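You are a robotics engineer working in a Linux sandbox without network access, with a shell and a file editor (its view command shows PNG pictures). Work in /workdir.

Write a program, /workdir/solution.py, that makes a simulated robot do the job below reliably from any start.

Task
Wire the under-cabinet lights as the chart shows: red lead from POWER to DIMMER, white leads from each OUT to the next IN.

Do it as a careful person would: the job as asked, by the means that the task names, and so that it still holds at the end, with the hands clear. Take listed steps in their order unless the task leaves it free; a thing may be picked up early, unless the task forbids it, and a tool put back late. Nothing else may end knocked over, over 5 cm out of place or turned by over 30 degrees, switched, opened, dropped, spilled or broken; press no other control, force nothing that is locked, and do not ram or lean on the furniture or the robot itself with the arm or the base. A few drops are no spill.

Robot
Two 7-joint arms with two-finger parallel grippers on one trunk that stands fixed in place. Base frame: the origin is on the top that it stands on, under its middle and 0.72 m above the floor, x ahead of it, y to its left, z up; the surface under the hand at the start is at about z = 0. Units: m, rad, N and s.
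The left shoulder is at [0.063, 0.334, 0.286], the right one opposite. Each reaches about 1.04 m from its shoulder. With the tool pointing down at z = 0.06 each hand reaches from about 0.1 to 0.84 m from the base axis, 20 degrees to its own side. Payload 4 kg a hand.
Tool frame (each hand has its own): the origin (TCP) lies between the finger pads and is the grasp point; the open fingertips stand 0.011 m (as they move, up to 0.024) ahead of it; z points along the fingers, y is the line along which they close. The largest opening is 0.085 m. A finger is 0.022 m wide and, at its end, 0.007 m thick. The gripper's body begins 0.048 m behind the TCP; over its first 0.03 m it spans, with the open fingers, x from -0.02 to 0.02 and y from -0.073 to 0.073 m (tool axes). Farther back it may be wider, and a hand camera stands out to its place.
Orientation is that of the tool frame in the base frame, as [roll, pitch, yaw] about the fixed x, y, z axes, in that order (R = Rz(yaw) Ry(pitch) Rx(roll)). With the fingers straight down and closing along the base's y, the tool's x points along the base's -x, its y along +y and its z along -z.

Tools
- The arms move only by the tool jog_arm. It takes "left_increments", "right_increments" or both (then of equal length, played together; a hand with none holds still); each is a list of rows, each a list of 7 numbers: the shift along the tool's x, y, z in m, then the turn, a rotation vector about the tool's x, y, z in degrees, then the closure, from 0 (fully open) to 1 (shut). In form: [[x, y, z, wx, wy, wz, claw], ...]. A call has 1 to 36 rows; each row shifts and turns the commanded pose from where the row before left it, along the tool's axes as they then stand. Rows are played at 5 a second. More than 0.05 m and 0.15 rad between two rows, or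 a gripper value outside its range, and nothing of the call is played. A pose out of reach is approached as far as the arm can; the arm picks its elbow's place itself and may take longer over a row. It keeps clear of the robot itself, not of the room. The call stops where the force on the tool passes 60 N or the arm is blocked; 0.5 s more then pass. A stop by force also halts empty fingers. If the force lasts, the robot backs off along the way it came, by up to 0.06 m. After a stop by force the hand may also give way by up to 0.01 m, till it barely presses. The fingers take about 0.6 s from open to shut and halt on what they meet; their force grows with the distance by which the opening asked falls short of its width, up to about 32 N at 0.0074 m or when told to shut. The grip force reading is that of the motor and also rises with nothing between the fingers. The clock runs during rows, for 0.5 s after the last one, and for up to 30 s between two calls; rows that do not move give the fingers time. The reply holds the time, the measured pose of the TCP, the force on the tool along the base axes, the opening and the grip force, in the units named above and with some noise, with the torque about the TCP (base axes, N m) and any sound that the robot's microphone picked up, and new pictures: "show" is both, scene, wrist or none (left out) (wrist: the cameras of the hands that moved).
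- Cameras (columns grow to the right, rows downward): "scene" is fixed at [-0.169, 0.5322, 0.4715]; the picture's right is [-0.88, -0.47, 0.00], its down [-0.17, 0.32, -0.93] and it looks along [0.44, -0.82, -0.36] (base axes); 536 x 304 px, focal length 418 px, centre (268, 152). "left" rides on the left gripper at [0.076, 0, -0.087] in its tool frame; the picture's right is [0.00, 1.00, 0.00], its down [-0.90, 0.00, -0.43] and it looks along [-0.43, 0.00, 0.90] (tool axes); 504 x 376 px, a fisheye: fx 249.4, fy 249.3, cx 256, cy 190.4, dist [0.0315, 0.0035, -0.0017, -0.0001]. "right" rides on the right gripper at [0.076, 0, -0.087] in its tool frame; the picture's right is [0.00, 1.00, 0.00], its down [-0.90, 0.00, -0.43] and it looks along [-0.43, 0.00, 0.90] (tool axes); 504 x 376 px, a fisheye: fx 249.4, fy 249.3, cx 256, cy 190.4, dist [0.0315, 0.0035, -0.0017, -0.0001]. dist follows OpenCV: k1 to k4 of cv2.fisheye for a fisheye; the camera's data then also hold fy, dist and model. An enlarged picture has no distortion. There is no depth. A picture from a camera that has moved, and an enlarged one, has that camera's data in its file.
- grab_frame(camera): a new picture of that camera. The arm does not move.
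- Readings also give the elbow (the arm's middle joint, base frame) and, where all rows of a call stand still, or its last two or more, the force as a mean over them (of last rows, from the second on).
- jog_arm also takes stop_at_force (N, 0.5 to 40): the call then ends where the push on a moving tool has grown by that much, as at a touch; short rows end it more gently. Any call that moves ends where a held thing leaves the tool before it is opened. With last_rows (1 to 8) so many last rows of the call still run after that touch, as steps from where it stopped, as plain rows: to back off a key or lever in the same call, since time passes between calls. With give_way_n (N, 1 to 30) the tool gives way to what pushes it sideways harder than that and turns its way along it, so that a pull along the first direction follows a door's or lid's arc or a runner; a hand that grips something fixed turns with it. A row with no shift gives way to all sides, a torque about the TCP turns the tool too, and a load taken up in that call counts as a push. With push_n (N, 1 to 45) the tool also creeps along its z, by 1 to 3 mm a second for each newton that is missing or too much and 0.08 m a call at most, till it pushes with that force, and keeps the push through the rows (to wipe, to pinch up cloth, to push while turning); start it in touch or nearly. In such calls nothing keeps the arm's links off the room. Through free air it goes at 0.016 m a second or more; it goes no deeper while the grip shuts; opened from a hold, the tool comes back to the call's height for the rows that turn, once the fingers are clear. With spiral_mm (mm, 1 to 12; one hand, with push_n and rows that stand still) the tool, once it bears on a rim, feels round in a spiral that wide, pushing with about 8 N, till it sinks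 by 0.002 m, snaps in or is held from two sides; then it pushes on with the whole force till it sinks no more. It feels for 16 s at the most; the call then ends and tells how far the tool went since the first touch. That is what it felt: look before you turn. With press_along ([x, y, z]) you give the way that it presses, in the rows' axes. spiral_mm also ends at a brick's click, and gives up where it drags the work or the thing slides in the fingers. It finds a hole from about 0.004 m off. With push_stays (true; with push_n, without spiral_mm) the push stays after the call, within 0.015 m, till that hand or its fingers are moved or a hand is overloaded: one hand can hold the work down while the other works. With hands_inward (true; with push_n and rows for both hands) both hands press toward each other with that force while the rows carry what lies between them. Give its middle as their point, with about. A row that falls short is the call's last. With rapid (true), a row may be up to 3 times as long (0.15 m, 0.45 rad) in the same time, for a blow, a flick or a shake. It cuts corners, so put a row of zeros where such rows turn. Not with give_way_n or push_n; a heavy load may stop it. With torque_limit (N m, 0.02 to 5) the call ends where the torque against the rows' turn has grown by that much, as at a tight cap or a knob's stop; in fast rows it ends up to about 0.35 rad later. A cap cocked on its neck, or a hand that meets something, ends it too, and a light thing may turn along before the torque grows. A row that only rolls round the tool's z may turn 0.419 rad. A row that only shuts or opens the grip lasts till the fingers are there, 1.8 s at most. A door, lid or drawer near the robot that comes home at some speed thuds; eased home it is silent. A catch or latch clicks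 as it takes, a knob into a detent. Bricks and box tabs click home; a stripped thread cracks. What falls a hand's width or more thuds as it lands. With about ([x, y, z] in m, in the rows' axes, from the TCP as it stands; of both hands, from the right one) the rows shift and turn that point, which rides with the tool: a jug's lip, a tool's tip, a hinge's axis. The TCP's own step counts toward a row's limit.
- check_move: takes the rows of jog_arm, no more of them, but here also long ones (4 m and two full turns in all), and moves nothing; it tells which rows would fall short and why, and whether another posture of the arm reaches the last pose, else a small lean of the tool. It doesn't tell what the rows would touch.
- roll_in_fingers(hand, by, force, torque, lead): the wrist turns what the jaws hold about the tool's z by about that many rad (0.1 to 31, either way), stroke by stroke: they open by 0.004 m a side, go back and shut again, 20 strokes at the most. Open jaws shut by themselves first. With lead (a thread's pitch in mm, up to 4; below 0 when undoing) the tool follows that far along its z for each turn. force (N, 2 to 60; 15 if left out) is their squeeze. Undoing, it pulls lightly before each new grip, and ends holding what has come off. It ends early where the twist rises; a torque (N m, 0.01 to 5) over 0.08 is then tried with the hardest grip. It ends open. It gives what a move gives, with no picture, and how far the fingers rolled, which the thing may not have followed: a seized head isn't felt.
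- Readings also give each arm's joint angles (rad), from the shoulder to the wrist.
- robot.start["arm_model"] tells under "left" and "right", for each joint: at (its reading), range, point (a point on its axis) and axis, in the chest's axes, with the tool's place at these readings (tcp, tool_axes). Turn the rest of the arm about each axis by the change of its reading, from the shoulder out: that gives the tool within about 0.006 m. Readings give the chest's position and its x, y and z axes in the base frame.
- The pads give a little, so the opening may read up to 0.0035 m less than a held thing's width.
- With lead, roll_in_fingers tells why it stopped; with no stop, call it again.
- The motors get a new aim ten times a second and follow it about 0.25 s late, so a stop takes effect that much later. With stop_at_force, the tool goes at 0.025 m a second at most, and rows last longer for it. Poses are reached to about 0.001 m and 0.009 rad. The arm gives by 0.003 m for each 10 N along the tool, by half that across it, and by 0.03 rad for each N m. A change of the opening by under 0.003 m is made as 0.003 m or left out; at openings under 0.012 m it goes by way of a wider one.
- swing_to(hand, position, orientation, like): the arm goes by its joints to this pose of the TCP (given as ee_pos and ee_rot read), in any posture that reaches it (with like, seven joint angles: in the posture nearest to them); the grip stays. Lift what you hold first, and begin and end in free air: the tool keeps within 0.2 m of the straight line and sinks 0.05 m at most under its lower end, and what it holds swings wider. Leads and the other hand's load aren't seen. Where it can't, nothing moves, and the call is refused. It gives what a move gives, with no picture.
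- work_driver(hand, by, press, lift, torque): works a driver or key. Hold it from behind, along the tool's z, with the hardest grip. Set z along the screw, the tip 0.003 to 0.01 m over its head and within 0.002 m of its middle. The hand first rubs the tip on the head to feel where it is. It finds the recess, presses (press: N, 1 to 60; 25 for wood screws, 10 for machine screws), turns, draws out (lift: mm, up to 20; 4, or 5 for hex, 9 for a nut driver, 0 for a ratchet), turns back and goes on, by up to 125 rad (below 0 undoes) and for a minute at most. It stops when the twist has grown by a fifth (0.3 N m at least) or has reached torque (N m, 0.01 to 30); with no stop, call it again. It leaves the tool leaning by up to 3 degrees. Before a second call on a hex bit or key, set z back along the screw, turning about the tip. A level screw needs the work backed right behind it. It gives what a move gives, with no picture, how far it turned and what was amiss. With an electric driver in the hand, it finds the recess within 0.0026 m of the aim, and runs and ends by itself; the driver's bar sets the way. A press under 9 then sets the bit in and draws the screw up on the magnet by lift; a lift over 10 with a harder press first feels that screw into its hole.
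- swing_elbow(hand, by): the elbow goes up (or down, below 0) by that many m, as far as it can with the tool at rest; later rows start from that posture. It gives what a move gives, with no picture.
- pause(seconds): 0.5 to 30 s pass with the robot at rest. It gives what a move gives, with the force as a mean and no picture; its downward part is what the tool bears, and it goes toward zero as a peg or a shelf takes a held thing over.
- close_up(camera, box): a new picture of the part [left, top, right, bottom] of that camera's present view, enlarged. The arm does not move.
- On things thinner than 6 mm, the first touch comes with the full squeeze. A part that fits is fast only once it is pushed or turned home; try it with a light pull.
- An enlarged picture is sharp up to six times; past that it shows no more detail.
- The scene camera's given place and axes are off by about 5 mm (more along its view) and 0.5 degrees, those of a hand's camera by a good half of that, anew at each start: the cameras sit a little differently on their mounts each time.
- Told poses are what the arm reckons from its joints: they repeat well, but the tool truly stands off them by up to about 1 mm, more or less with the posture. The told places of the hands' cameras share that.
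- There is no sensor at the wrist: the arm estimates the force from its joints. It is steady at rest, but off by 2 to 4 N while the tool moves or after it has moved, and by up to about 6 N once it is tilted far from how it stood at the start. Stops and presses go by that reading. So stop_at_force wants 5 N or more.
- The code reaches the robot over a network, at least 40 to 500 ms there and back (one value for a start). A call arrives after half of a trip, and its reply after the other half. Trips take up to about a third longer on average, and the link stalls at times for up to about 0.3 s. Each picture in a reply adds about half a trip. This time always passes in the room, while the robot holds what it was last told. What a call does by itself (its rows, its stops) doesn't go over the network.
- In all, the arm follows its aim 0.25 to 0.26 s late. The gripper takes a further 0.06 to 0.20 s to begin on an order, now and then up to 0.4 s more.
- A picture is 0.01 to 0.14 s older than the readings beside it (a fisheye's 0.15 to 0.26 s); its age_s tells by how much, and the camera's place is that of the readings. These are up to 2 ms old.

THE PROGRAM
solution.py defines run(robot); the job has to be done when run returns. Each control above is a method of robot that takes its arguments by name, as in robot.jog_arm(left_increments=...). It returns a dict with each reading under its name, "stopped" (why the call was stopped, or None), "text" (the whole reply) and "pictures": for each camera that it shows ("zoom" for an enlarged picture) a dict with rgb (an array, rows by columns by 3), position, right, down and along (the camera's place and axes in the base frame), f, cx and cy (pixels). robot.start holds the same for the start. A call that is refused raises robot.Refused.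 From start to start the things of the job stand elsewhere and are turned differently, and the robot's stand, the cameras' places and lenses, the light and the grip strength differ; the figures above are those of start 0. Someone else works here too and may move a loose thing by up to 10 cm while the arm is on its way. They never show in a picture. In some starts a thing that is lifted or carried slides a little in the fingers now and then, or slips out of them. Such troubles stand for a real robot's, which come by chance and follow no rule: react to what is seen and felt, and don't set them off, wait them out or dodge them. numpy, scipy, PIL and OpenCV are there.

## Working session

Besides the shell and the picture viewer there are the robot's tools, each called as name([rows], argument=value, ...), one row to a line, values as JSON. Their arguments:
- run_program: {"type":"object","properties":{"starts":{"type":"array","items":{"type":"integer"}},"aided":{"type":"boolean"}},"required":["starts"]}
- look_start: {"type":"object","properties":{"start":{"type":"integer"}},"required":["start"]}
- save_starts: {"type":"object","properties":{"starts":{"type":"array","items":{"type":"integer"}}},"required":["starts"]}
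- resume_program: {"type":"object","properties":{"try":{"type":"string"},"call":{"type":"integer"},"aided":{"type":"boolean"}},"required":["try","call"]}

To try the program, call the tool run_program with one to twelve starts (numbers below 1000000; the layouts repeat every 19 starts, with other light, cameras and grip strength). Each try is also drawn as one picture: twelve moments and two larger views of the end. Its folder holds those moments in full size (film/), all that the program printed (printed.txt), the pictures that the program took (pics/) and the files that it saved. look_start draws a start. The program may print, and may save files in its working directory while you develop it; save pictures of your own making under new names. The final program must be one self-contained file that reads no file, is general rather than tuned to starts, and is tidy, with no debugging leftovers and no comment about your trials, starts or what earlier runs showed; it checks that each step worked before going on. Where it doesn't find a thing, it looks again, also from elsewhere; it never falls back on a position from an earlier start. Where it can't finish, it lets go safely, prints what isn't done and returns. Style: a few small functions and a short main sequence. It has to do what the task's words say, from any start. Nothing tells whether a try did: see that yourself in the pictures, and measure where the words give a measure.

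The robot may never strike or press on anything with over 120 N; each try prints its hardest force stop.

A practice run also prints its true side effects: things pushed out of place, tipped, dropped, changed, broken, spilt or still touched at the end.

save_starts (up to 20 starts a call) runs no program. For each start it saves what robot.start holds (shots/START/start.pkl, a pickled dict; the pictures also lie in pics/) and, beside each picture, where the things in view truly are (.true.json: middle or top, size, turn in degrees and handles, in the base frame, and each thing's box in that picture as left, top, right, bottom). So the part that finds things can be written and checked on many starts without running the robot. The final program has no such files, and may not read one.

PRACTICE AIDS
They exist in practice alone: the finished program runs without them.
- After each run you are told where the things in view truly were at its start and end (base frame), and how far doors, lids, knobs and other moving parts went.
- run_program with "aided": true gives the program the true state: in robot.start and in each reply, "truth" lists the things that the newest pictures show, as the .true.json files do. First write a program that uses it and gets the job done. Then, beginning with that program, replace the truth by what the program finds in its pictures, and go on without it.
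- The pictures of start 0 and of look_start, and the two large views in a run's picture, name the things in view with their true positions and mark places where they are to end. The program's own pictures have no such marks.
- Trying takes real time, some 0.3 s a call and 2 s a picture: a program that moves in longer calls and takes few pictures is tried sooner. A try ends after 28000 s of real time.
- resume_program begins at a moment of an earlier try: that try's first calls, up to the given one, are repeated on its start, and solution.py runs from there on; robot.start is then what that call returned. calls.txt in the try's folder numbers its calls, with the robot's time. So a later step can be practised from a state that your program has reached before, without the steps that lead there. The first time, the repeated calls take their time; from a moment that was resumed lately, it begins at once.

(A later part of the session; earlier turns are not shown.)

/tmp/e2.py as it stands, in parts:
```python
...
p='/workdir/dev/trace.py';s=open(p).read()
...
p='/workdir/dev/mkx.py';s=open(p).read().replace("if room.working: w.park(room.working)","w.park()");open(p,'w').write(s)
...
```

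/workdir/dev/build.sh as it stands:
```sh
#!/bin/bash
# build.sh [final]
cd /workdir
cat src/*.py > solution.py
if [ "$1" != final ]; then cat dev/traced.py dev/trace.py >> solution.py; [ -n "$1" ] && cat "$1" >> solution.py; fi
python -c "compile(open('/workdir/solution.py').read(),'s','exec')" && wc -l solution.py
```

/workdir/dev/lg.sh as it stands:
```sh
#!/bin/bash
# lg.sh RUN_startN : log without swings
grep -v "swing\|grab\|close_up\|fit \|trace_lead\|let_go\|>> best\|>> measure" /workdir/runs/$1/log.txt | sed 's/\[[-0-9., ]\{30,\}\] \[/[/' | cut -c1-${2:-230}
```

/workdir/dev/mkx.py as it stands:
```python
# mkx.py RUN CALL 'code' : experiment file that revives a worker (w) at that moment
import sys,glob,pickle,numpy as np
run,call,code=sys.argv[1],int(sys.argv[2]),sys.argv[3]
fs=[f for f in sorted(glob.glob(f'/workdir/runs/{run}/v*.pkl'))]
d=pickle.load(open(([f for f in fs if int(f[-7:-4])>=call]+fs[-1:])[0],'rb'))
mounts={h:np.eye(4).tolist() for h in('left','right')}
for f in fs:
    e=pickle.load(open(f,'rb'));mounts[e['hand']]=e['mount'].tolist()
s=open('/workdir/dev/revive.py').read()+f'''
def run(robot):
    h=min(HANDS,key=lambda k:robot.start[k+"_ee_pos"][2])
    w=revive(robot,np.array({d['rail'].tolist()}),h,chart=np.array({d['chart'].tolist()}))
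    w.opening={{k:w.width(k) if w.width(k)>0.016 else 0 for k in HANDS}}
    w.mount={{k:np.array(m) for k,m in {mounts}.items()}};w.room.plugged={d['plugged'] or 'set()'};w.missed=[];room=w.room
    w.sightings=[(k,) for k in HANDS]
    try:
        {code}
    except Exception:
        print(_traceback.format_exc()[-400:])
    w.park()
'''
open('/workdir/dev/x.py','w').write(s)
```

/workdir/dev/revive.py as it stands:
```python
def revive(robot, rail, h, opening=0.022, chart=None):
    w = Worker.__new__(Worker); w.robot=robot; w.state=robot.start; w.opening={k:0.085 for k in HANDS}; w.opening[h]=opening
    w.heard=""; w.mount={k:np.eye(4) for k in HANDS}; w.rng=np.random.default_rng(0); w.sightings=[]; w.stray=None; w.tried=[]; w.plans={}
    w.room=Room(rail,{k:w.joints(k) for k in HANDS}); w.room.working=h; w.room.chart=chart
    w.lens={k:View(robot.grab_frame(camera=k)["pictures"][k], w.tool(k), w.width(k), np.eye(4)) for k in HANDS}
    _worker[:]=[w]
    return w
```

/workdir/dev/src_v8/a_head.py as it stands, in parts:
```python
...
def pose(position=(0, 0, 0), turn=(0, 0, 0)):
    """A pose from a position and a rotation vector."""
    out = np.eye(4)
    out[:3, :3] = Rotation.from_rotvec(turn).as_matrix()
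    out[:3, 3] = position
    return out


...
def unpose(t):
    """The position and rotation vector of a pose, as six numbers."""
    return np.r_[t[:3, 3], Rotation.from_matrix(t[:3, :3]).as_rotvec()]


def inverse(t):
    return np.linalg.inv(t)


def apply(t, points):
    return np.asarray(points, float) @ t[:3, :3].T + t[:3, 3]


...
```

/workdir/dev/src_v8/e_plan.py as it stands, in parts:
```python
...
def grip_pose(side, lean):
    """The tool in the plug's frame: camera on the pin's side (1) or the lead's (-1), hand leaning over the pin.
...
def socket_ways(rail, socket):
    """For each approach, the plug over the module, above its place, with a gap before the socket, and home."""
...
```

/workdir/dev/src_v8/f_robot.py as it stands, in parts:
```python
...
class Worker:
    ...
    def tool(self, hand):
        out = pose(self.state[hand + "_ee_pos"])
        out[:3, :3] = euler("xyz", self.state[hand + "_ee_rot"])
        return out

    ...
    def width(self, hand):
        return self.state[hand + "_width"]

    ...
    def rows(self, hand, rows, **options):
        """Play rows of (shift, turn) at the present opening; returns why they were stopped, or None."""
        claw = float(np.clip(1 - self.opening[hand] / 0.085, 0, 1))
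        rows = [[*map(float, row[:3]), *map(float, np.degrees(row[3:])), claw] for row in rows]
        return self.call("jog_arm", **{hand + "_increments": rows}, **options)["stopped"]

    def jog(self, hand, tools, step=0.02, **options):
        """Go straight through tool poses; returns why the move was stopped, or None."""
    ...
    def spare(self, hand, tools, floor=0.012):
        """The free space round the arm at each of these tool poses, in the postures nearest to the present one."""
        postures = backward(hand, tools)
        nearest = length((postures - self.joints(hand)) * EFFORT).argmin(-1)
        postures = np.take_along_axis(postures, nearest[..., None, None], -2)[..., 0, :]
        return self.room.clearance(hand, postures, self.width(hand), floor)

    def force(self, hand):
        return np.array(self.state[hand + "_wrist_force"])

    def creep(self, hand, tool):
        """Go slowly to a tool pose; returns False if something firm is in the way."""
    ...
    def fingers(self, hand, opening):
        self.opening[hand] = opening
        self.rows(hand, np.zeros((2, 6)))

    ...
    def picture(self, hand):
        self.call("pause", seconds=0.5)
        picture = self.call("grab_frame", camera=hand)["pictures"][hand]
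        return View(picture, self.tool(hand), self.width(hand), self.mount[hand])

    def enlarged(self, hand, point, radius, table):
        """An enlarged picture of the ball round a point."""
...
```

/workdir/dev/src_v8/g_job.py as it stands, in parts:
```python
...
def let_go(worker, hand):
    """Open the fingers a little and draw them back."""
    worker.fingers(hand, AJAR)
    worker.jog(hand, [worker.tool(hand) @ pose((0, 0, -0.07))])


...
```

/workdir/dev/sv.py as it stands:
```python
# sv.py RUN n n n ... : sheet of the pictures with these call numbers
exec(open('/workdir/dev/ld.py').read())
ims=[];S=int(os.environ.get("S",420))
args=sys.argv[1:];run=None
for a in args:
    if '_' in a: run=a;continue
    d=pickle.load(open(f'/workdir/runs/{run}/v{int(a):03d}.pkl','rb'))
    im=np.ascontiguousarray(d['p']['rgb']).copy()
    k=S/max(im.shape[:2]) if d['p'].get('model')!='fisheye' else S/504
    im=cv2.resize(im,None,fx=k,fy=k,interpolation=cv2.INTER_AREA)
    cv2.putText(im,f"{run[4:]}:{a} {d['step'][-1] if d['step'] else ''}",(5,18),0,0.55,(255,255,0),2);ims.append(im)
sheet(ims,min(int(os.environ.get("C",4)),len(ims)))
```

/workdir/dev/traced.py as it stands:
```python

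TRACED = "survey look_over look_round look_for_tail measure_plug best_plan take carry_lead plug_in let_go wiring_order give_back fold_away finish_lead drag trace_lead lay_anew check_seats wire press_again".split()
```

View /workdir/dev/s.png

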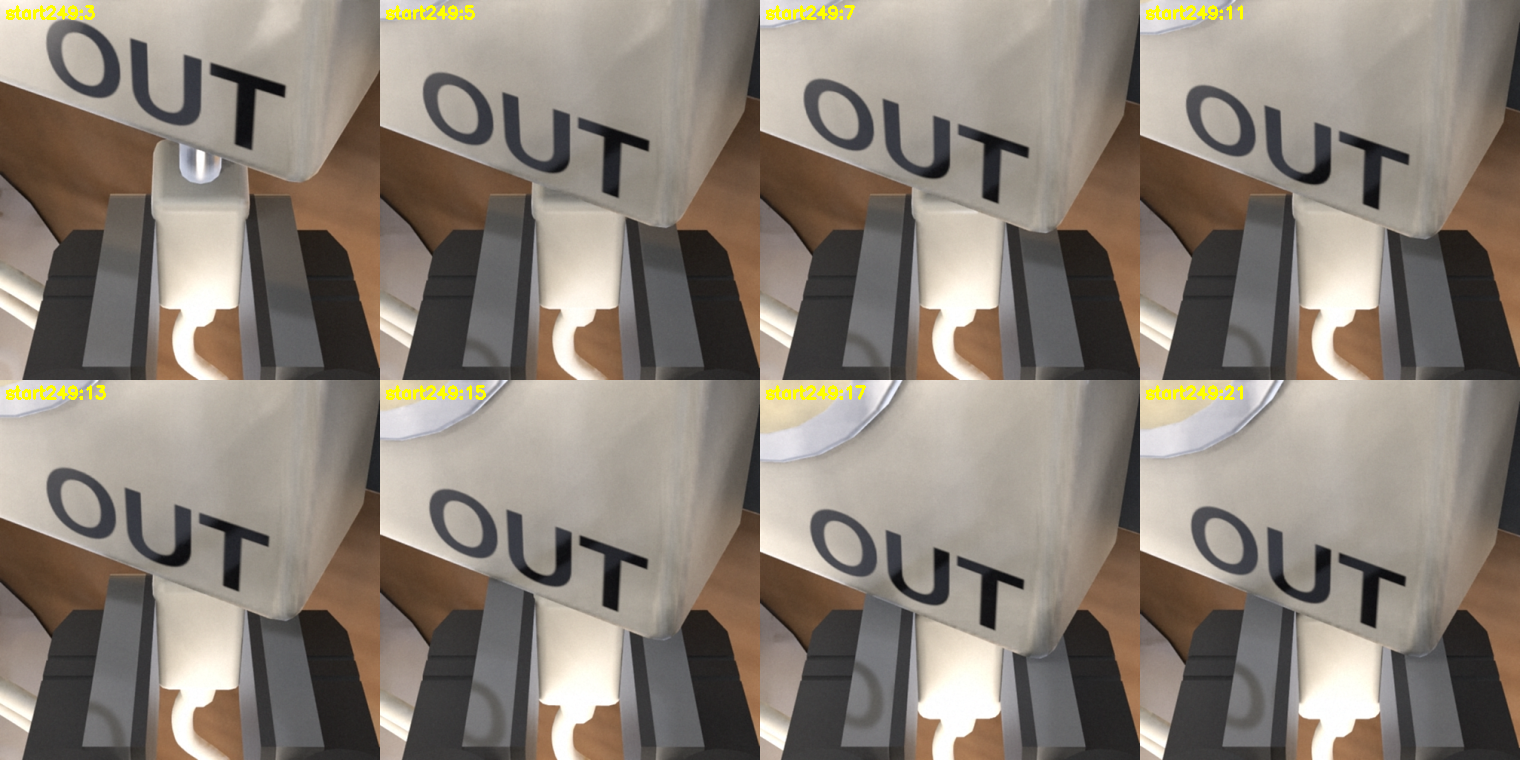

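```bash
cd /workdir && cat > dev/xpress.py <<'EOF'
def probe(w, h, socket, approach, g6, steps=10, gain=0.0004):
    home = socket_ways(w.room.rail, socket)[approach][3]
    grip = pose(g6[:3], g6[3:])
    def nudge(change, count):
        return w.rows(h, [unpose(inverse(grip) @ pose(*np.split(change / count, 2)) @ grip)] * count)
    def show():
        plug = w.tool(h) @ inverse(grip)
        f = home[:3, :3].T @ w.force(h)
        t = home[:3, :3].T @ (np.array(w.state[h + "_torque"]) + np.cross(w.tool(h)[:3, 3] - plug[:3, 3], w.force(h)))
        print((1000 * unpose(inverse(home) @ plug)).round(1), f.round(1), t.round(2), "snap" in w.heard, (1000*asked).round(1))
        return f
    asked = np.zeros(6)
    f0 = f = show()
    start, moved = w.tool(h) @ inverse(grip), np.zeros(6)
    for k in range(steps):
        count = 2 if k else 6
        change = np.r_[0.0015 * count, gain * (f - f0)[1:], -moved[3:]]
        nudge(change, count)
        asked += change
        moved = unpose(inverse(start) @ w.tool(h) @ inverse(grip))
        f = show()
        if k == 0: f0 = f
        if "snap" in w.heard or -home[:3, 0] @ w.force(h) > 38: break
    nudge(np.r_[moved[0], np.zeros(5)] - asked, 4)
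    show()
    let_go(w, h)
EOF
python dev/mkx.py 051_start249 263 'probe(w,h,"2 OUT",3,np.array([0.0002,0,0.0208,3.1202,0.0061,-0.3304]))' && cat dev/xpress.py >> dev/x.py && dev/build.sh dev/x.py
```

```text
1833 solution.py
```

resume_program(try="051_start249", call=263)

```text
start 249: the program ran to its end; ended at 464 s after 17 calls; force stops 0; side effects: none; picture: runs/053_start249/film.png
truly, at the start (base frame, m): red lead middle [0.3, -0.405, 0.003]; red plug middle [0.299, -0.273, 0.007], turned -30.0 degrees; red plug middle [0.302, -0.536, 0.007], turned -14.0 degrees; white lead middle [0.264, -0.07, 0.003]; white plug middle [0.264, 0.062, 0.007], turned -22.0 degrees; white plug middle [0.264, -0.202, 0.007], turned -39.0 degrees; white lead middle [0.325, -0.038, 0.003]; white plug middle [0.33, 0.094, 0.007], turned -24.0 degrees; white plug middle [0.32, -0.17, 0.007], turned -41.0 degrees; white lead middle [0.347, -0.442, 0.003]; white plug middle [0.351, -0.31, 0.007], turned -23.0 degrees; white plug middle [0.344, -0.573, 0.007], turned -40.0 degrees; wiring chart middle [0.508, -0.227, 0.133], turned -83.0 degrees
truly, at the end (base frame, m): red plug middle [0.125, -0.086, 0.024], turned -9.0 degrees; red plug middle [0.118, 0.0, 0.025], turned 121.0 degrees; white lead middle [0.264, -0.07, 0.003]; white plug middle [0.264, -0.202, 0.007], turned -39.0 degrees; white lead middle [0.035, -0.445, 0.006]; white plug middle [0.148, -0.408, 0.024], turned 86.0 degrees; white plug middle [0.001, -0.547, 0.007], turned 39.0 degrees; white lead middle [0.113, -0.347, 0.03]; white plug middle [0.146, -0.355, 0.025], turned 93.0 degrees; white plug middle [0.14, -0.274, 0.026], turned 10.0 degrees
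[-13.3  -0.   -0.3  -2.9  -3.9   7. ] [-2.7  2.3 -1.5] [-0.64 -0.25 -0.23] False [0. 0. 0. 0. 0. 0.]
[-5.9 -1.5  0.1 -2.8  1.8  0.4] [-8.6 -1.1  0.5] [-0.45 -0.32 -0.32] False [9. 0. 0. 0. 0. 0.]
[-5.1 -1.3 -0.   1.1  1.8 -0.5] [-15.3  -2.7   2.1] [-0.71 -0.32 -0.28] False [12.   0.   0.  -0.1 -5.6  6.6]
[-4.4 -1.8  0.2 -7.5  3.2  8.6] [-20.7  -4.1   1.1] [-0.43 -0.26 -0.32] False [ 15.   -0.6   0.6  -4.2 -11.3  14. ]
[-3.7 -1.6  0.3  4.7 -0.2  7.9] [-28.8  -4.5  -0.2] [-0.49 -0.31 -0.25] False [ 18.   -1.8   0.9   0.3 -18.4  12.4]
[-3.3 -1.5  0.4  7.1  2.3  1.4] [-36.2  -3.2   2.5] [-0.55 -0.34 -0.21] False [ 21.   -3.2   0.6  -7.3 -22.1  11.5]
[ -1.7  -1.6   0.6 -10.8   5.8   5.6] [-35.5  -5.7  -0. ] [-0.34  0.08 -0.25] False [ 24.   -4.    1.4 -17.4 -28.3  17.1]
[ 2.3 -1.7  0.4  1.7 -7.6 13.8] [-32.5  -0.5   1.1] [-0.54 -0.19 -0.19] False [ 27.   -5.8   1.2  -9.5 -38.   18.4]
[ 3.3 -1.5  0.6  0.9 -7.1 -0. ] [-39.4  -2.4   1.4] [-0.53 -0.44 -0.26] False [ 30.   -5.5   1.4 -14.2 -34.2  11.6]
[ 3.4 -1.4  0.6 -1.2 -5.4 -0.6] [-7.8 -0.6 -0.9] [-0.52 -0.44 -0.26] False [ 30.   -5.5   1.4 -14.2 -34.2  11.6]
```

```bash
cd /workdir && cat > dev/t53.py <<'EOF'
import glob,re,sys,numpy as np,collections
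D=collections.defaultdict(list);R=collections.defaultdict(list)
for f in sorted(sum([glob.glob(f'runs/{p}*/log.txt') for p in sys.argv[1:]],[])):
    cur=None;row=[];first=False
    for l in open(f):
        if l.startswith('>> plug_in'):
            cur=re.search(r'(left|right) (.*) side(\S+) lean(\S+) roll(\S+) .*plug\(u(\S+) v(\S+)',l);first=bool(cur)
        elif first and l.startswith('   press ') and 'pitch' in l:
            c=l[9:l.index('pitch')];first=False
            pts=[(float(a),int(b),s) for a,b,s in re.findall(r'(-?[\d.]+):(-?\d+)(\*?)',c)]
            F=max([p[1] for p in pts[:-1] if not p[2]]+[0])-pts[-1][1]
            row.append(f"{cur[2].replace(' ','').replace('IMMER','').replace('OWER','')}:{F}{'' if '*' in c else '!'}"+(f"@{float(cur[6]):.2f}" if float(cur[7])>0.09 else ''))
            R[abs(int(cur[5]))].append(F);R['lean'+cur[4]].append(F)
    D[int(f.split('start')[1].split('/')[0])].append((f[5:8],row))
for k,v in sorted(D.items()):
    if len(v)>1 or k%19==2:
        for r,row in v: print(k,r,' '.join(row))
for k,v in R.items(): print(k,len(v),np.percentile(v,[10,50,90,100]))
EOF
python dev/t53.py 030 033 034 035 039 040 041 042 043 044 045 046 047 051
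cat > dev/xpress.py <<'EOF'
def probe(w, h, socket, approach, g6, steps=14):
    home = socket_ways(w.room.rail, socket)[approach][3]
    grip = pose(g6[:3], g6[3:])
    def nudge(change, count):
        return w.rows(h, [unpose(inverse(grip) @ pose(*np.split(change / count, 2)) @ grip)] * count)
    def show():
        plug = w.tool(h) @ inverse(grip)
        f = home[:3, :3].T @ w.force(h)
        print((1000 * unpose(inverse(home) @ plug)).round(1), f.round(1), "snap" in w.heard)
        return f
    asked = np.zeros(6)
    f0 = f = show()
    start, moved = w.tool(h) @ inverse(grip), np.zeros(6)
    for k in range(4):
        count = 2 if k else 6
        change = np.r_[0.0015 * count, 0.0004 * (f - f0)[1:], -moved[3:]]
        nudge(change, count)
        asked += change
        moved = unpose(inverse(start) @ w.tool(h) @ inverse(grip))
        f = show()
        if k == 0: f0 = f
    tip = pose((0.018, 0, 0))
    for turn in ((0.15, 0, 0), (-0.15, 0, 0), (0, 0.05, 0), (0, -0.1, 0), (0, 0.05, 0), (0, 0, 0.05), (0, 0, -0.1), (0, 0, 0.05)):
        if "snap" in w.heard: break
        nudge(unpose(tip @ pose(turn=turn) @ inverse(tip)), 3)
        show()
    nudge(np.r_[moved[0], np.zeros(5)] - asked, 4)
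    show()
    let_go(w, h)
EOF
python dev/mkx.py 051_start249 263 'probe(w,h,"2 OUT",3,np.array([0.0002,0,0.0208,3.1202,0.0061,-0.3304]))' && cat dev/xpress.py >> dev/x.py && dev/build.sh dev/x.py
```

```text
2 030 
21 033 
40 034 
59 035 
68 040 POUT:13@0.18 DIN:11 3IN:9@-0.15 2OUT:35 1OUT:16@0.12 2IN:11 1IN:16@0.03 DOUT:9
68 041 
78 035 
80 040 POUT:18@0.16 DIN:12 DOUT:11@0.08 1IN:16 1OUT:9@0.12 2IN:7 2OUT:11@0.17 3IN:11
80 042 
80 043 
97 039 DIN:16@0.17 POUT:12 2IN:9@0.22 1OUT:18 2OUT:12@0.07 3IN:13 DOUT:10@-0.16 1IN:13
116 039 DIN:19@0.17 POUT:9 2IN:9@0.21 1OUT:11 2OUT:34!@0.07 3IN:6 DOUT:17@-0.16 1IN:8
135 040 DIN:14@0.17 POUT:10 2IN:13@0.07 1OUT:12 2OUT:9@0.22 3IN:9 DOUT:9@-0.16 1IN:10
192 044 DIN:9@0.17 POUT:13 2IN:13@0.21 1OUT:20 2OUT:12@0.07 3IN:17 DOUT:11@-0.16 1IN:13
205 045 POUT:10@0.19 DIN:19 2OUT:17@0.02 3IN:12 1OUT:19 2IN:21
205 046 POUT:12@0.19 DIN:18 2OUT:20 3IN:11 1OUT:20 2IN:20 DOUT:17@0.02 1IN:15
211 046 DIN:10@0.12 POUT:42! 2IN:15@0.21 1OUT:14 2OUT:12@-0.19 3IN:9 DOUT:31@-0.16 1IN:17
211 047 DIN:8 POUT:10 2IN:36!@-0.19 1OUT:9 2OUT:12@0.22 3IN:17 DOUT:21@-0.16 1IN:18
224 046 POUT:15!@0.19 2OUT:8@-0.15 3IN:20 1OUT:16@0.20 DOUT:16 1IN:9
224 047 POUT:18@0.19 DIN:16 2OUT:8@-0.15 3IN:18 2IN:19@0.20 1OUT:16 DOUT:11 1IN:28
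249 051 DIN:15@0.17 POUT:13 2IN:16@0.21 1OUT:19 2OUT:39!@-0.19 3IN:15 DOUT:14@-0.16 1IN:7
0 259 [ 8. 14. 20. 42.]
lean0 207 [ 8. 14. 20. 42.]
15 86 [ 8.  14.  18.5 34. ]
lean28 14 [ 6.9 15.5 21.  35. ]
lean20 23 [ 7.2 11.  18.  22. ]
28 37 [ 8.2 12.  23.6 39. ]
lean5 62 [ 9.  14.5 21.  42. ]
lean-15 29 [ 7.8 13.  21.2 28. ]
40 12 [ 9.1 13.5 19.8 36. ]
lean38 8 [10.4 14.  19.3 20. ]
lean12 51 [ 7. 12. 18. 39.]
1836 solution.py
```

resume_program(try="051_start249", call=263)

```text
start 249: the program ran to its end; ended at 467 s after 21 calls; force stops 0; side effects: none; picture: runs/054_start249/film.png
truly, at the start (base frame, m): red lead middle [0.3, -0.405, 0.003]; red plug middle [0.299, -0.273, 0.007], turned -30.0 degrees; red plug middle [0.302, -0.536, 0.007], turned -14.0 degrees; white lead middle [0.264, -0.07, 0.003]; white plug middle [0.264, 0.062, 0.007], turned -22.0 degrees; white plug middle [0.264, -0.202, 0.007], turned -39.0 degrees; white lead middle [0.325, -0.038, 0.003]; white plug middle [0.33, 0.094, 0.007], turned -24.0 degrees; white plug middle [0.32, -0.17, 0.007], turned -41.0 degrees; white lead middle [0.347, -0.442, 0.003]; white plug middle [0.351, -0.31, 0.007], turned -23.0 degrees; white plug middle [0.344, -0.573, 0.007], turned -40.0 degrees; wiring chart middle [0.508, -0.227, 0.133], turned -83.0 degrees
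truly, at the end (base frame, m): red plug middle [0.125, -0.086, 0.024], turned -9.0 degrees; red plug middle [0.118, 0.0, 0.025], turned 121.0 degrees; white lead middle [0.264, -0.07, 0.003]; white plug middle [0.264, -0.202, 0.007], turned -39.0 degrees; white lead middle [0.035, -0.445, 0.006]; white plug middle [0.148, -0.409, 0.024], turned 86.0 degrees; white plug middle [0.001, -0.547, 0.007], turned 39.0 degrees; white lead middle [0.113, -0.347, 0.03]; white plug middle [0.146, -0.355, 0.025], turned 93.0 degrees; white plug middle [0.14, -0.274, 0.026], turned 10.0 degrees
[-13.3  -0.   -0.3  -2.9  -3.9   7. ] [-2.7  2.3 -1.5] False
[-5.8 -1.5  0.1 -2.8  1.8  0.4] [-8.7 -1.5  0.7] False
[-5.  -1.3 -0.   1.1  1.8 -0.5] [-15.3  -3.    1.8] False
[-4.4 -1.8  0.2 -7.6  4.1  8.1] [-22.3  -4.8   1.4] False
[-3.9 -1.8  0.1 -2.4 -0.4  4.9] [-28.2  -4.4   1.2] False
[ -3.4  -2.    0.2 147.7   2.4  13.5] [-26.1  -2.8  -1.1] False
[-2.6 -1.4  0.4  3.5  1.6  7.2] [-25.3  -4.1   2.9] False
[-2.5 -1.7  1.5 -1.6 50.5  8.2] [-25.   -3.2   1. ] False
[ -2.4  -1.7  -0.4   0.3 -44.5   4.7] [-26.9  -5.3   0.9] False
[-2.3 -1.8  0.4  3.9 -1.9  9. ] [-25.6  -2.8   1.1] False
[-2.2 -2.4  0.3  2.5 -1.3 51.4] [-25.5  -3.9  -1.2] False
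[ -1.9  -1.    0.5   0.1  -2.7 -34.3] [-23.6  -2.2   0. ] False
[-1.8 -1.5  0.4 -0.2 -2.6  4.5] [-21.6  -3.6  -0. ] False
[-1.8 -1.6  0.5 -5.4 -0.4  3.3] [-1.6 -1.1  0.2] False
```

```bash
cd /workdir && cat > dev/xpress.py <<'EOF'
class _P: pass
def probe(w, h, socket, approach, g6, acts):
    home = socket_ways(w.room.rail, socket)[approach][3]
    grip = pose(g6[:3], g6[3:])
    def nudge(change, count):
        return w.rows(h, [unpose(inverse(grip) @ pose(*np.split(change / count, 2)) @ grip)] * count)
    def push(limit=27, first=6):
        start, moved, asked, out = w.tool(h) @ inverse(grip), np.zeros(6), np.zeros(6), []
        for k in range(14):
            count = 2 if k else first
            change = np.r_[0.0015 * count, 0, 0, -moved[3:]]
            nudge(change, count)
            asked += change
            plug = w.tool(h) @ inverse(grip)
            moved = unpose(inverse(start) @ plug)
            f = home[:3, :3].T @ w.force(h); d = 1000 * unpose(inverse(home) @ plug)
            out.append(f"{d[0]:.1f}:{-f[0]:.0f}" + "*" * ("snap" in w.heard))
            if "snap" in w.heard or -f[0] > limit: break
        print(" ".join(out), d[1:3].round(1), f[1:].round(0))
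        nudge(np.r_[moved[0], np.zeros(5)] - asked, 4)
    def goto(x, y=0, z=0, roll=0):
        w.jog(h, [home @ pose((x / 1000, y / 1000, z / 1000), (roll, 0, 0)) @ grip], 0.003)
    for a in acts:
        if "snap" in w.heard: break
        print(a, end=" ")
        eval(a)
    let_go(w, h)
EOF
python dev/mkx.py 051_start249 263 'probe(w,h,"2 OUT",3,np.array([0.0002,0,0.0208,3.1202,0.0061,-0.3304]),["push()","push(27,2)","w.fingers(h,AJAR)","goto(-4,-1.4)","w.fingers(h,0)","push(27,2)","goto(-13,-1.4)","push()","goto(-13,-2.4)","push()","goto(-13,-1.4,1)","push()","goto(-13,-1.4,-1)","push()"])' && cat dev/xpress.py >> dev/x.py && dev/build.sh dev/x.py
```

```text
1834 solution.py
```

resume_program(try="051_start249", call=263)

```text
start 249: the program ran to its end; ended at 502 s after 50 calls; force stops 0; side effects: none; picture: runs/055_start249/film.png
truly, at the start (base frame, m): red lead middle [0.3, -0.405, 0.003]; red plug middle [0.299, -0.273, 0.007], turned -30.0 degrees; red plug middle [0.302, -0.536, 0.007], turned -14.0 degrees; white lead middle [0.264, -0.07, 0.003]; white plug middle [0.264, 0.062, 0.007], turned -22.0 degrees; white plug middle [0.264, -0.202, 0.007], turned -39.0 degrees; white lead middle [0.325, -0.038, 0.003]; white plug middle [0.33, 0.094, 0.007], turned -24.0 degrees; white plug middle [0.32, -0.17, 0.007], turned -41.0 degrees; white lead middle [0.347, -0.442, 0.003]; white plug middle [0.351, -0.31, 0.007], turned -23.0 degrees; white plug middle [0.344, -0.573, 0.007], turned -40.0 degrees; wiring chart middle [0.508, -0.227, 0.133], turned -83.0 degrees
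truly, at the end (base frame, m): red plug middle [0.125, -0.086, 0.024], turned -9.0 degrees; red plug middle [0.118, 0.0, 0.025], turned 121.0 degrees; white lead middle [0.264, -0.07, 0.003]; white plug middle [0.264, -0.202, 0.007], turned -39.0 degrees; white lead middle [0.033, -0.451, 0.006]; white plug middle [0.146, -0.408, 0.023], turned 81.0 degrees; white plug middle [-0.011, -0.556, 0.007], turned 29.0 degrees; white lead middle [0.113, -0.347, 0.03]; white plug middle [0.146, -0.355, 0.025], turned 93.0 degrees; white plug middle [0.14, -0.274, 0.026], turned 10.0 degrees
push() -5.9:9 -5.1:15 -4.4:22 -3.6:32 [-1.4  0.2] [-7.  3.]
push(27,2) -3.6:14 -3.7:23 -3.5:32 [-1.3  0.5] [-8.  1.]
w.fingers(h,AJAR) goto(-4,-1.4) w.fingers(h,0) push(27,2) -3.6:12 -3.6:20 -3.2:28 [-1.5  0.3] [-4.  4.]
goto(-13,-1.4) push() -5.5:9 -4.3:13 -3.7:20 -3.2:26 -2.5:33 [-1.3  0.2] [-6.  5.]
goto(-13,-2.4) push() -6.4:7 -4.7:12 -4.2:18 -4.0:23 -2.7:31 [-1.4  0.3] [-6.  5.]
goto(-13,-1.4,1) push() -5.5:10 -4.6:16 -3.9:23 -3.5:30 [-1.6  0.1] [-3.  3.]
goto(-13,-1.4,-1) push() -5.9:9 -4.8:16 -4.2:24 -3.8:30 [-1.5 -0.4] [-4.  8.]
```

```bash
cd /workdir && python - <<'EOF'
s=open('dev/xpress.py').read()
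s=s.replace('''    for a in acts:''','''    def behind(opening):
        nonlocal grip
        grip = pose((-0.024, 0, 0)) @ grip_pose(1, 0)
        goto(-6)
        w.fingers(h, opening)
        print(w.width(h), w.spare(h, w.tool(h)[None]))
    def pic():
        w.enlarged(h, apply(w.tool(h), (0, 0, 0.018)), 0.03, w.picture(h).table)
    for a in acts:''')
open('dev/xpress.py','w').write(s)
EOF
python dev/mkx.py 051_start249 263 'probe(w,h,"2 OUT",3,np.array([0.0002,0,0.0208,3.1202,0.0061,-0.3304]),["push()","w.fingers(h,AJAR)","behind(0.007)","pic()","push(48,4)","pic()"])' && cat dev/xpress.py >> dev/x.py && dev/build.sh dev/x.py; dev/lg.sh 051_start250 260 | sed -n '/best_plan/,$p' | head -42
```

```text
1842 solution.py
<< best_plan [3.0 right POWER OUT side1 lean0 roll0 gap0.004 plug(u0.4750 v0.1180 z0.0064 h-8 p-0)] cpu 1.0
52 t136 jog r 2 {} [0.3717, -0.454, 0.0947] [1.3, 0.7, 1.1] 0.0325 
56 t140 jog r 3 {} [0.3266, -0.4565, 0.0952] [2.1, 0.3, 0.5] 0.0325 
59 t144 jog r 3 {} [0.3713, -0.4545, 0.0948] [-0.3, 0.1, -0.1] 0.0325 
<< measure_plug (u0.4757 v0.1165 z0.0064 h-3 p-0) cpu 0.2
>> take [3.0 right POWER OUT side1 lean0 roll0 gap0.004 plug(u0.4757 v0.1165 z0.0064 h-3 p-0)]
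60 t145 jog r 3 {} [0.3696, -0.4553, 0.0401] [0.9, 1.2, 0.5] 0.0325 
61 t147 jog r 4 {'stop_at_force': 10} [0.3709, -0.4543, 0.0293] [2.6, 0.5, 2.7] 0.0325 stopped in row 4 (right hand): the force on the tool changed by as much as was asked; the commanded pose now lies on the row's line, as far along as the tool got
62 t149 jog r 1 {'stop_at_force': 10} [0.3706, -0.4545, 0.0294] [1.8, 0.8, 3.0] 0.0329 stopped in row 1 (right hand): the force on the tool changed by as much as was asked; the commanded pose now lies on the row's line, as far along as the tool got
63 t150 jog r 1 {'stop_at_force': 10} [0.3709, -0.4545, 0.0294] [2.5, 1.5, 2.8] 0.0325 stopped in row 1 (right hand): the force on the tool changed by as much as was asked; the commanded pose now lies on the row's line, as far along as the tool got
!! take the fingers do not get round the plug
>> give_back [3.0 right POWER OUT side1 lean0 roll0 gap0.004 plug(u0.4757 v0.1165 z0.0064 h-3 p-0)]
<< give_back None cpu 0.0
64 t152 jog r 2 {} [0.3708, -0.4544, 0.0293] [2.5, 1.4, 2.3] 0.0217 
65 t154 jog r 4 {} [0.3703, -0.4544, 0.1] [2.1, -0.1, 0.3] 0.0217 
>> look_round red
<< look_round [[0.88 (u0.4754 v0.1176 z0.0064 h-8 p-0)] [0.90 (u0.4774 v0.1166 z0.0064 h-8 p-0)] [0.88 (u0.4744 v0.1176 z0.0064 h-8 p-0)]] cpu 1.6
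<< best_plan [3.2 right POWER OUT side1 lean5 roll0 gap0.004 plug(u0.4774 v0.1166 z0.0064 h-8 p-0)] cpu 0.5
77 t195 jog r 2 {} [0.3703, -0.4638, 0.0957] [1.8, 0.4, 1.2] 0.0315 
81 t199 jog r 3 {} [0.3259, -0.4663, 0.0955] [1.5, -0.3, 0.5] 0.0315 
84 t202 jog r 3 {} [0.3703, -0.4642, 0.0957] [0.4, 0.9, 0.9] 0.0315 
<< measure_plug (u0.4759 v0.1166 z0.0064 h-4 p-0) cpu 0.2
>> take [3.2 right POWER OUT side1 lean5 roll0 gap0.004 plug(u0.4759 v0.1166 z0.0064 h-4 p-0)]
85 t204 jog r 4 {} [0.3705, -0.4574, 0.0416] [1.6, 0.6, 0.9] 0.0315 
86 t206 jog r 4 {'stop_at_force': 10} [0.3703, -0.4567, 0.0295] [0.6, -0.1, 2.4] 0.0315 stopped in row 4 (right hand): the force on the tool changed by as much as was asked; the commanded pose now lies on the row's line, as far along as the tool got
87 t208 jog r 1 {'stop_at_force': 10} [0.3709, -0.4568, 0.0295] [1.2, 0.0, 2.1] 0.0315 stopped in row 1 (right hand): the force on the tool changed by as much as was asked; the commanded pose now lies on the row's line, as far along as the tool got
88 t209 jog r 1 {'stop_at_force': 10} [0.3708, -0.4566, 0.0294] [1.3, -0.4, 10.3] 0.0315 
89 t211 jog r 2 {} [0.3697, -0.456, 0.0287] [-0.2, -0.6, 9.0] 0.0127 
90 t212 jog r 4 {} [0.367, -0.4313, 0.0832] [2.4, 1.1, 0.6] 0.0127 
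<< take [-0.0007  0.      0.0222 -3.1383 -0.0097  0.1398] cpu 0.0
>> carry_lead [3.2 right POWER OUT side1 lean5 roll0 gap0.004 plug(u0.4759 v0.1166 z0.0064 h-4 p-0)]
<< carry_lead None cpu 0.1
>> plug_in [3.2 right POWER OUT side1 lean5 roll0 gap0.004 plug(u0.4759 v0.1166 z0.0064 h-4 p-0)]
99 t233 jog r 3 {} [0.1165, 0.0949, 0.0682] [2.5, -0.1, 0.8] 0.0127 
100 t235 jog r 5 {'stop_at_force': 10} [0.1169, 0.0939, 0.0474] [2.0, 0.3, 1.0] 0.0127 
101 t236 jog r 1 {} [0.1174, 0.0942, 0.0476] [1.9, 0.5, 0.9] 0.0127 
   press from [-12.8   0.3  -0.1   8.1   5.   -2.3]
   press 110 -8.6:6 -7.7:9 -6.4:11 -6.1:14 -5.5:18 -4.8:21 -0.7:19* -0.7:20* -0.8:-2* pitch [12, 5, 9, 12, 5, 9, 12, 9, 4] end [-0.8 -1.  -0.8 -1.   5.  -6.4] [ 2.1 -2.2 -1.9]
<< plug_in None cpu 0.0
111 t251 jog r 2 {} [0.1286, 0.0964, 0.0479] [1.0, -0.3, -0.3] 0.0217 
112 t252 jog r 4 {} [0.1351, 0.0973, 0.1174] [1.1, 0.3, 0.3] 0.0217 
>> look_for_tail red POWER OUT 0
```

resume_program(try="051_start249", call=263)

```text
start 249: the program ran to its end; ended at 470 s after 23 calls; force stops 0; side effects: none; picture: runs/056_start249/film.png
truly, at the start (base frame, m): red lead middle [0.3, -0.405, 0.003]; red plug middle [0.299, -0.273, 0.007], turned -30.0 degrees; red plug middle [0.302, -0.536, 0.007], turned -14.0 degrees; white lead middle [0.264, -0.07, 0.003]; white plug middle [0.264, 0.062, 0.007], turned -22.0 degrees; white plug middle [0.264, -0.202, 0.007], turned -39.0 degrees; white lead middle [0.325, -0.038, 0.003]; white plug middle [0.33, 0.094, 0.007], turned -24.0 degrees; white plug middle [0.32, -0.17, 0.007], turned -41.0 degrees; white lead middle [0.347, -0.442, 0.003]; white plug middle [0.351, -0.31, 0.007], turned -23.0 degrees; white plug middle [0.344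, -0.573, 0.007], turned -40.0 degrees; wiring chart middle [0.508, -0.227, 0.133], turned -83.0 degrees
truly, at the end (base frame, m): red plug middle [0.125, -0.086, 0.024], turned -9.0 degrees; red plug middle [0.118, 0.0, 0.025], turned 121.0 degrees; white lead middle [0.264, -0.07, 0.003]; white plug middle [0.264, -0.202, 0.007], turned -39.0 degrees; white lead middle [0.038, -0.445, 0.007]; white plug middle [0.151, -0.408, 0.025], turned 89.0 degrees; white plug middle [0.0, -0.547, 0.007], turned 33.0 degrees; white lead middle [0.113, -0.347, 0.029]; white plug middle [0.146, -0.355, 0.025], turned 93.0 degrees; white plug middle [0.14, -0.274, 0.025], turned 15.0 degrees
push() -5.9:8 -4.9:17 -4.4:21 -3.6:31 [-1.4  0.4] [-8.  3.]
w.fingers(h,AJAR) behind(0.007) 0.007 [-1.]
pic() push(48,4) -3.7:16 -2.5:23 -0.4:27 2.1:32* [-0.3  0.5] [-2.  5.]
```

```bash
cd /workdir; S=500 C=3 python dev/sv.py 051_start250 54 55 58 69 72 75 2>&1 | tail -1; ls runs/051_start250/v0[4-8]*.pkl | xargs -n1 basename | tr '\n' ' '; grep -n "jog" runs/056_start249/log.txt | sed -n 6,12p | cut -c1-200
```

```text
FileNotFoundError: [Errno 2] No such file or directory: '/workdir/runs/051_start250/v069.pkl'
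v042.pkl v046.pkl v049.pkl v054.pkl v055.pkl v058.pkl v068.pkl v071.pkl v075.pkl v079.pkl v080.pkl v083.pkl 6:6 t449 jog r 2 {} [0.1486, -0.419, 0.0434] [-0.94, 0.64, -0.0, 2.42, -0.1, 0.61, 1.17] [-2.5, 3.0, -0.7] 0.0218 
7:7 t452 jog r 10 {} [0.1205, -0.4172, 0.0412] [-1.35, 0.62, -0.09, 2.52, -0.13, 0.48, 1.48] [-2.3, 1.5, 0.3] 0.0218 
8:8 t453 jog r 2 {} [0.1202, -0.4178, 0.0419] [-1.35, 0.62, -0.08, 2.52, -0.14, 0.48, 1.47] [-2.5, -1.1, -1.0] 0.007 
11:12 t456 jog r 4 {} [0.1224, -0.4169, 0.042] [-1.33, 0.62, -0.08, 2.52, -0.14, 0.48, 1.46] [-15.6, -1.7, -0.9] 0.0074 
12:13 t457 jog r 2 {} [0.1237, -0.4173, 0.0413] [-1.33, 0.62, -0.09, 2.52, -0.14, 0.49, 1.46] [-22.7, -3.6, -0.6] 0.0074 
13:14 t458 jog r 2 {} [0.1258, -0.418, 0.0418] [-1.33, 0.62, -0.09, 2.52, -0.15, 0.48, 1.45] [-26.6, -5.2, 0.1] 0.0074 
14:15 t459 jog r 2 {} [0.1282, -0.4182, 0.0419] [-1.34, 0.62, -0.1, 2.52, -0.15, 0.48, 1.46] [-31.2, -6.7, 3.6] 0.0074 heard: snap
```

```bash
cd /workdir && S=380 C=4 python dev/sv.py 051_start250 54 55 58 71 056_start249 10 11
```

```text
(no output)
```

View /workdir/dev/s.png

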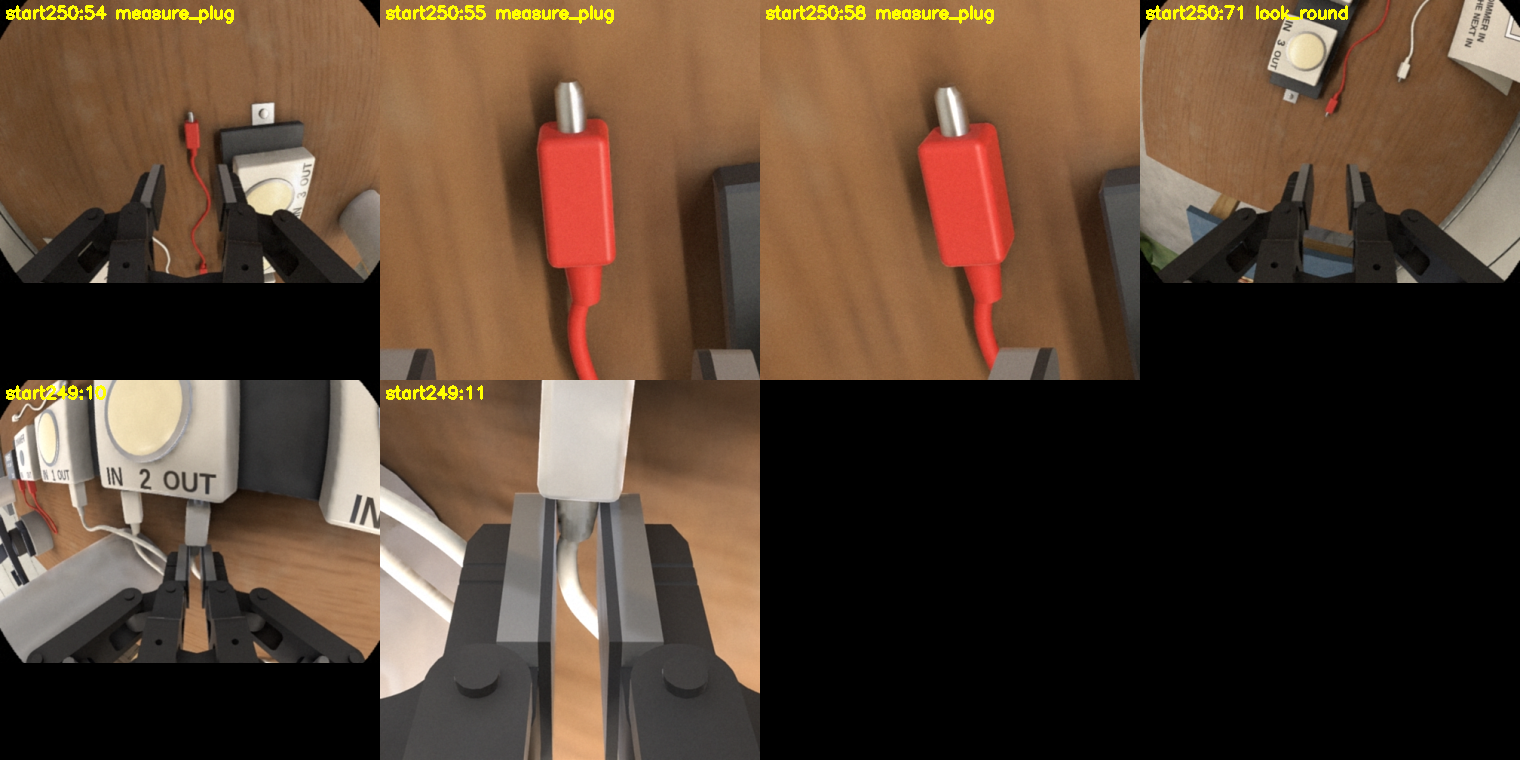

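```bash
cd /workdir && grep "^\(5[0-9]\|6[0-5]\|8[4-9]\|90\) " runs/051_start250/log.txt | cut -c1-170; grep -h "<< take" runs/04*/log.txt runs/039*/log.txt | awk '{gsub(/\[/,""); print $5}' | sort -n | awk '{a[NR]=$1} END {print NR, a[1], a[int(NR*.05)], a[int(NR/2)], a[int(NR*.95)], a[NR]}'; grep -l "!! take the fingers do not" runs/*/log.txt; for f in $(grep -l "take .*u0.47.. v0.11" runs/*/log.txt); do echo $f; grep -A4 "take .*u0.47.. v0.11" $f | head -5 | cut -c1-170; done
```

```text
50 t131 swing r [0.4118, -0.2697, 0.2216] [0.26, 0.15, 0.04, 2.0, 0.08, 0.89, -0.9] dq 0.01 [1.2, 0.4, -0.1] 0.0851 
51 t134 swing r [0.3715, -0.4545, 0.0948] [-0.38, 0.41, -0.0, 2.17, -0.0, 0.55, -1.13] dq 0.02 [1.2, 0.7, 1.1] 0.0851 
52 t136 jog r 2 {} [0.3717, -0.454, 0.0947] [-0.37, 0.41, 0.01, 2.17, -0.01, 0.56, -1.12] [1.3, 0.7, 1.1] 0.0325 
54 grab_frame right
55 close_up right
56 t140 jog r 3 {} [0.3266, -0.4565, 0.0952] [-0.44, 0.35, 0.02, 2.3, -0.02, 0.5, -1.04] [2.1, 0.3, 0.5] 0.0325 
58 close_up right
59 t144 jog r 3 {} [0.3713, -0.4545, 0.0948] [-0.36, 0.41, 0.03, 2.17, -0.02, 0.56, -1.11] [-0.3, 0.1, -0.1] 0.0325 
60 t145 jog r 3 {} [0.3696, -0.4553, 0.0401] [-0.38, 0.56, 0.01, 2.22, -0.01, 0.37, -1.04] [0.9, 1.2, 0.5] 0.0325 
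61 t147 jog r 4 {'stop_at_force': 10} [0.3709, -0.4543, 0.0293] [-0.38, 0.59, 0.01, 2.22, -0.01, 0.33, -1.03] [2.6, 0.5, 2.7] 0.0325 stopped in row 4 (right hand): the fo
62 t149 jog r 1 {'stop_at_force': 10} [0.3706, -0.4545, 0.0294] [-0.38, 0.59, 0.01, 2.22, -0.02, 0.33, -1.04] [1.8, 0.8, 3.0] 0.0329 stopped in row 1 (right hand): the fo
63 t150 jog r 1 {'stop_at_force': 10} [0.3709, -0.4545, 0.0294] [-0.38, 0.59, 0.01, 2.22, -0.02, 0.33, -1.03] [2.5, 1.5, 2.8] 0.0325 stopped in row 1 (right hand): the fo
64 t152 jog r 2 {} [0.3708, -0.4544, 0.0293] [-0.38, 0.59, 0.01, 2.23, -0.02, 0.33, -1.03] [2.5, 1.4, 2.3] 0.0217 
65 t154 jog r 4 {} [0.3703, -0.4544, 0.1] [-0.37, 0.4, 0.02, 2.17, -0.02, 0.57, -1.03] [2.1, -0.1, 0.3] 0.0217 
84 t202 jog r 3 {} [0.3703, -0.4642, 0.0957] [-0.46, 0.44, 0.03, 2.12, -0.15, 0.64, -0.91] [0.4, 0.9, 0.9] 0.0315 
85 t204 jog r 4 {} [0.3705, -0.4574, 0.0416] [-0.46, 0.57, -0.01, 2.18, -0.16, 0.44, -0.84] [1.6, 0.6, 0.9] 0.0315 
86 t206 jog r 4 {'stop_at_force': 10} [0.3703, -0.4567, 0.0295] [-0.47, 0.61, -0.01, 2.17, -0.16, 0.42, -0.83] [0.6, -0.1, 2.4] 0.0315 stopped in row 4 (right hand): the 
87 t208 jog r 1 {'stop_at_force': 10} [0.3709, -0.4568, 0.0295] [-0.46, 0.61, -0.01, 2.17, -0.16, 0.42, -0.83] [1.2, 0.0, 2.1] 0.0315 stopped in row 1 (right hand): the f
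88 t209 jog r 1 {'stop_at_force': 10} [0.3708, -0.4566, 0.0294] [-0.46, 0.61, -0.0, 2.18, -0.16, 0.41, -0.84] [1.3, -0.4, 10.3] 0.0315 
89 t211 jog r 2 {} [0.3697, -0.456, 0.0287] [-0.47, 0.61, -0.02, 2.18, -0.16, 0.41, -0.83] [-0.2, -0.6, 9.0] 0.0127 
90 t212 jog r 4 {} [0.367, -0.4313, 0.0832] [-0.38, 0.44, 0.02, 2.18, -0.16, 0.56, -0.91] [2.4, 1.1, 0.6] 0.0127 
419 0.0177 0.0181 0.0191 0.0211 0.0228
runs/033_start21/log.txt
runs/044_start199/log.txt
runs/045_start205/log.txt
runs/051_start250/log.txt
runs/051_start250/log.txt
>> take [3.0 right POWER OUT side1 lean0 roll0 gap0.004 plug(u0.4757 v0.1165 z0.0064 h-3 p-0)]
60 t145 jog r 3 {} [0.3696, -0.4553, 0.0401] [-0.38, 0.56, 0.01, 2.22, -0.01, 0.37, -1.04] [0.9, 1.2, 0.5] 0.0325 
61 t147 jog r 4 {'stop_at_force': 10} [0.3709, -0.4543, 0.0293] [-0.38, 0.59, 0.01, 2.22, -0.01, 0.33, -1.03] [2.6, 0.5, 2.7] 0.0325 stopped in row 4 (right hand): the fo
62 t149 jog r 1 {'stop_at_force': 10} [0.3706, -0.4545, 0.0294] [-0.38, 0.59, 0.01, 2.22, -0.02, 0.33, -1.04] [1.8, 0.8, 3.0] 0.0329 stopped in row 1 (right hand): the fo
63 t150 jog r 1 {'stop_at_force': 10} [0.3709, -0.4545, 0.0294] [-0.38, 0.59, 0.01, 2.22, -0.02, 0.33, -1.03] [2.5, 1.5, 2.8] 0.0325 stopped in row 1 (right hand): the fo
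```

```bash
cd /workdir && cat > dev/xtake.py <<'EOF'
def probe(w, h):
    t0 = w.tool(h); t0[2, 3] = 0.025
    for opening, dx, dy in ((0.028, 0, 0), (0.022, 0, 0), (0.032, 0, 0.004), (0.032, 0, -0.004), (0.032, 0.005, 0), (0.032, 0.015, 0)):
        t = t0 @ pose((dx, dy, 0))
        w.jog(h, [t @ pose((0, 0, -0.016))])
        w.fingers(h, opening)
        print(opening, dx, dy, w.creep(h, t), apply(inverse(w.room.rail), w.tool(h)[:3, 3]).round(4), w.state[h + "_torque"])
    w.jog(h, [t0 @ pose((0, 0, -0.016))]); w.creep(h, t0)
    v = w.picture(h)
    w.enlarged(h, apply(w.tool(h), (0, 0, 0.018)), 0.04, v.table)
    let_go(w, h)
EOF
python dev/mkx.py 051_start250 60 'probe(w,h)' && cat dev/xtake.py >> dev/x.py && dev/build.sh dev/x.py
```

```text
1818 solution.py
```

resume_program(try="051_start250", call=60)

```text
start 250: the program ran to its end; ended at 199 s after 36 calls; force stops 0; side effects: none; picture: runs/057_start250/film.png
truly, at the start (base frame, m): red lead middle [0.353, -0.326, 0.003]; red plug middle [0.336, -0.196, 0.007], turned -23.0 degrees; red plug middle [0.37, -0.457, 0.007], turned -7.0 degrees; white lead middle [0.29, 0.039, 0.003]; white plug middle [0.262, 0.167, 0.007], turned -9.0 degrees; white plug middle [0.319, -0.09, 0.007], turned -26.0 degrees; white lead middle [0.287, 0.152, 0.003]; white plug middle [0.226, 0.269, 0.007], turned 5.0 degrees; white plug middle [0.347, 0.035, 0.007], turned -12.0 degrees; white lead middle [0.4, -0.209, 0.003]; white plug middle [0.366, -0.082, 0.007], turned -6.0 degrees; white plug middle [0.436, -0.336, 0.007], turned -23.0 degrees; wiring chart middle [0.52, -0.031, 0.133], turned -73.0 degrees
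truly, at the end (base frame, m): red lead middle [0.353, -0.326, 0.003]; red plug middle [0.336, -0.196, 0.007], turned -23.0 degrees; red plug middle [0.37, -0.457, 0.007], turned -7.0 degrees; white lead middle [0.29, 0.039, 0.003]; white plug middle [0.319, -0.09, 0.007], turned -26.0 degrees; white lead middle [0.287, 0.152, 0.003]; white plug middle [0.347, 0.035, 0.007], turned -12.0 degrees; white lead middle [0.4, -0.209, 0.003]; white plug middle [0.366, -0.082, 0.007], turned -6.0 degrees; white plug middle [0.436, -0.336, 0.007], turned -23.0 degrees
0.028 0 0 True [0.4737 0.1175 0.0252] [0.07, 0.28, -0.03]
0.022 0 0 True [0.4745 0.1162 0.0255] [0.09, 0.2, -0.05]
0.032 0 0.004 False [0.4743 0.1133 0.0296] [-0.01, 0.09, -0.02]
0.032 0 -0.004 True [0.4749 0.1204 0.0244] [0.15, 0.25, -0.02]
0.032 0.005 0 False [0.4794 0.1167 0.0294] [0.09, 0.08, 0.03]
0.032 0.015 0 True [0.4892 0.1153 0.0248] [0.14, -0.02, -0.06]
```

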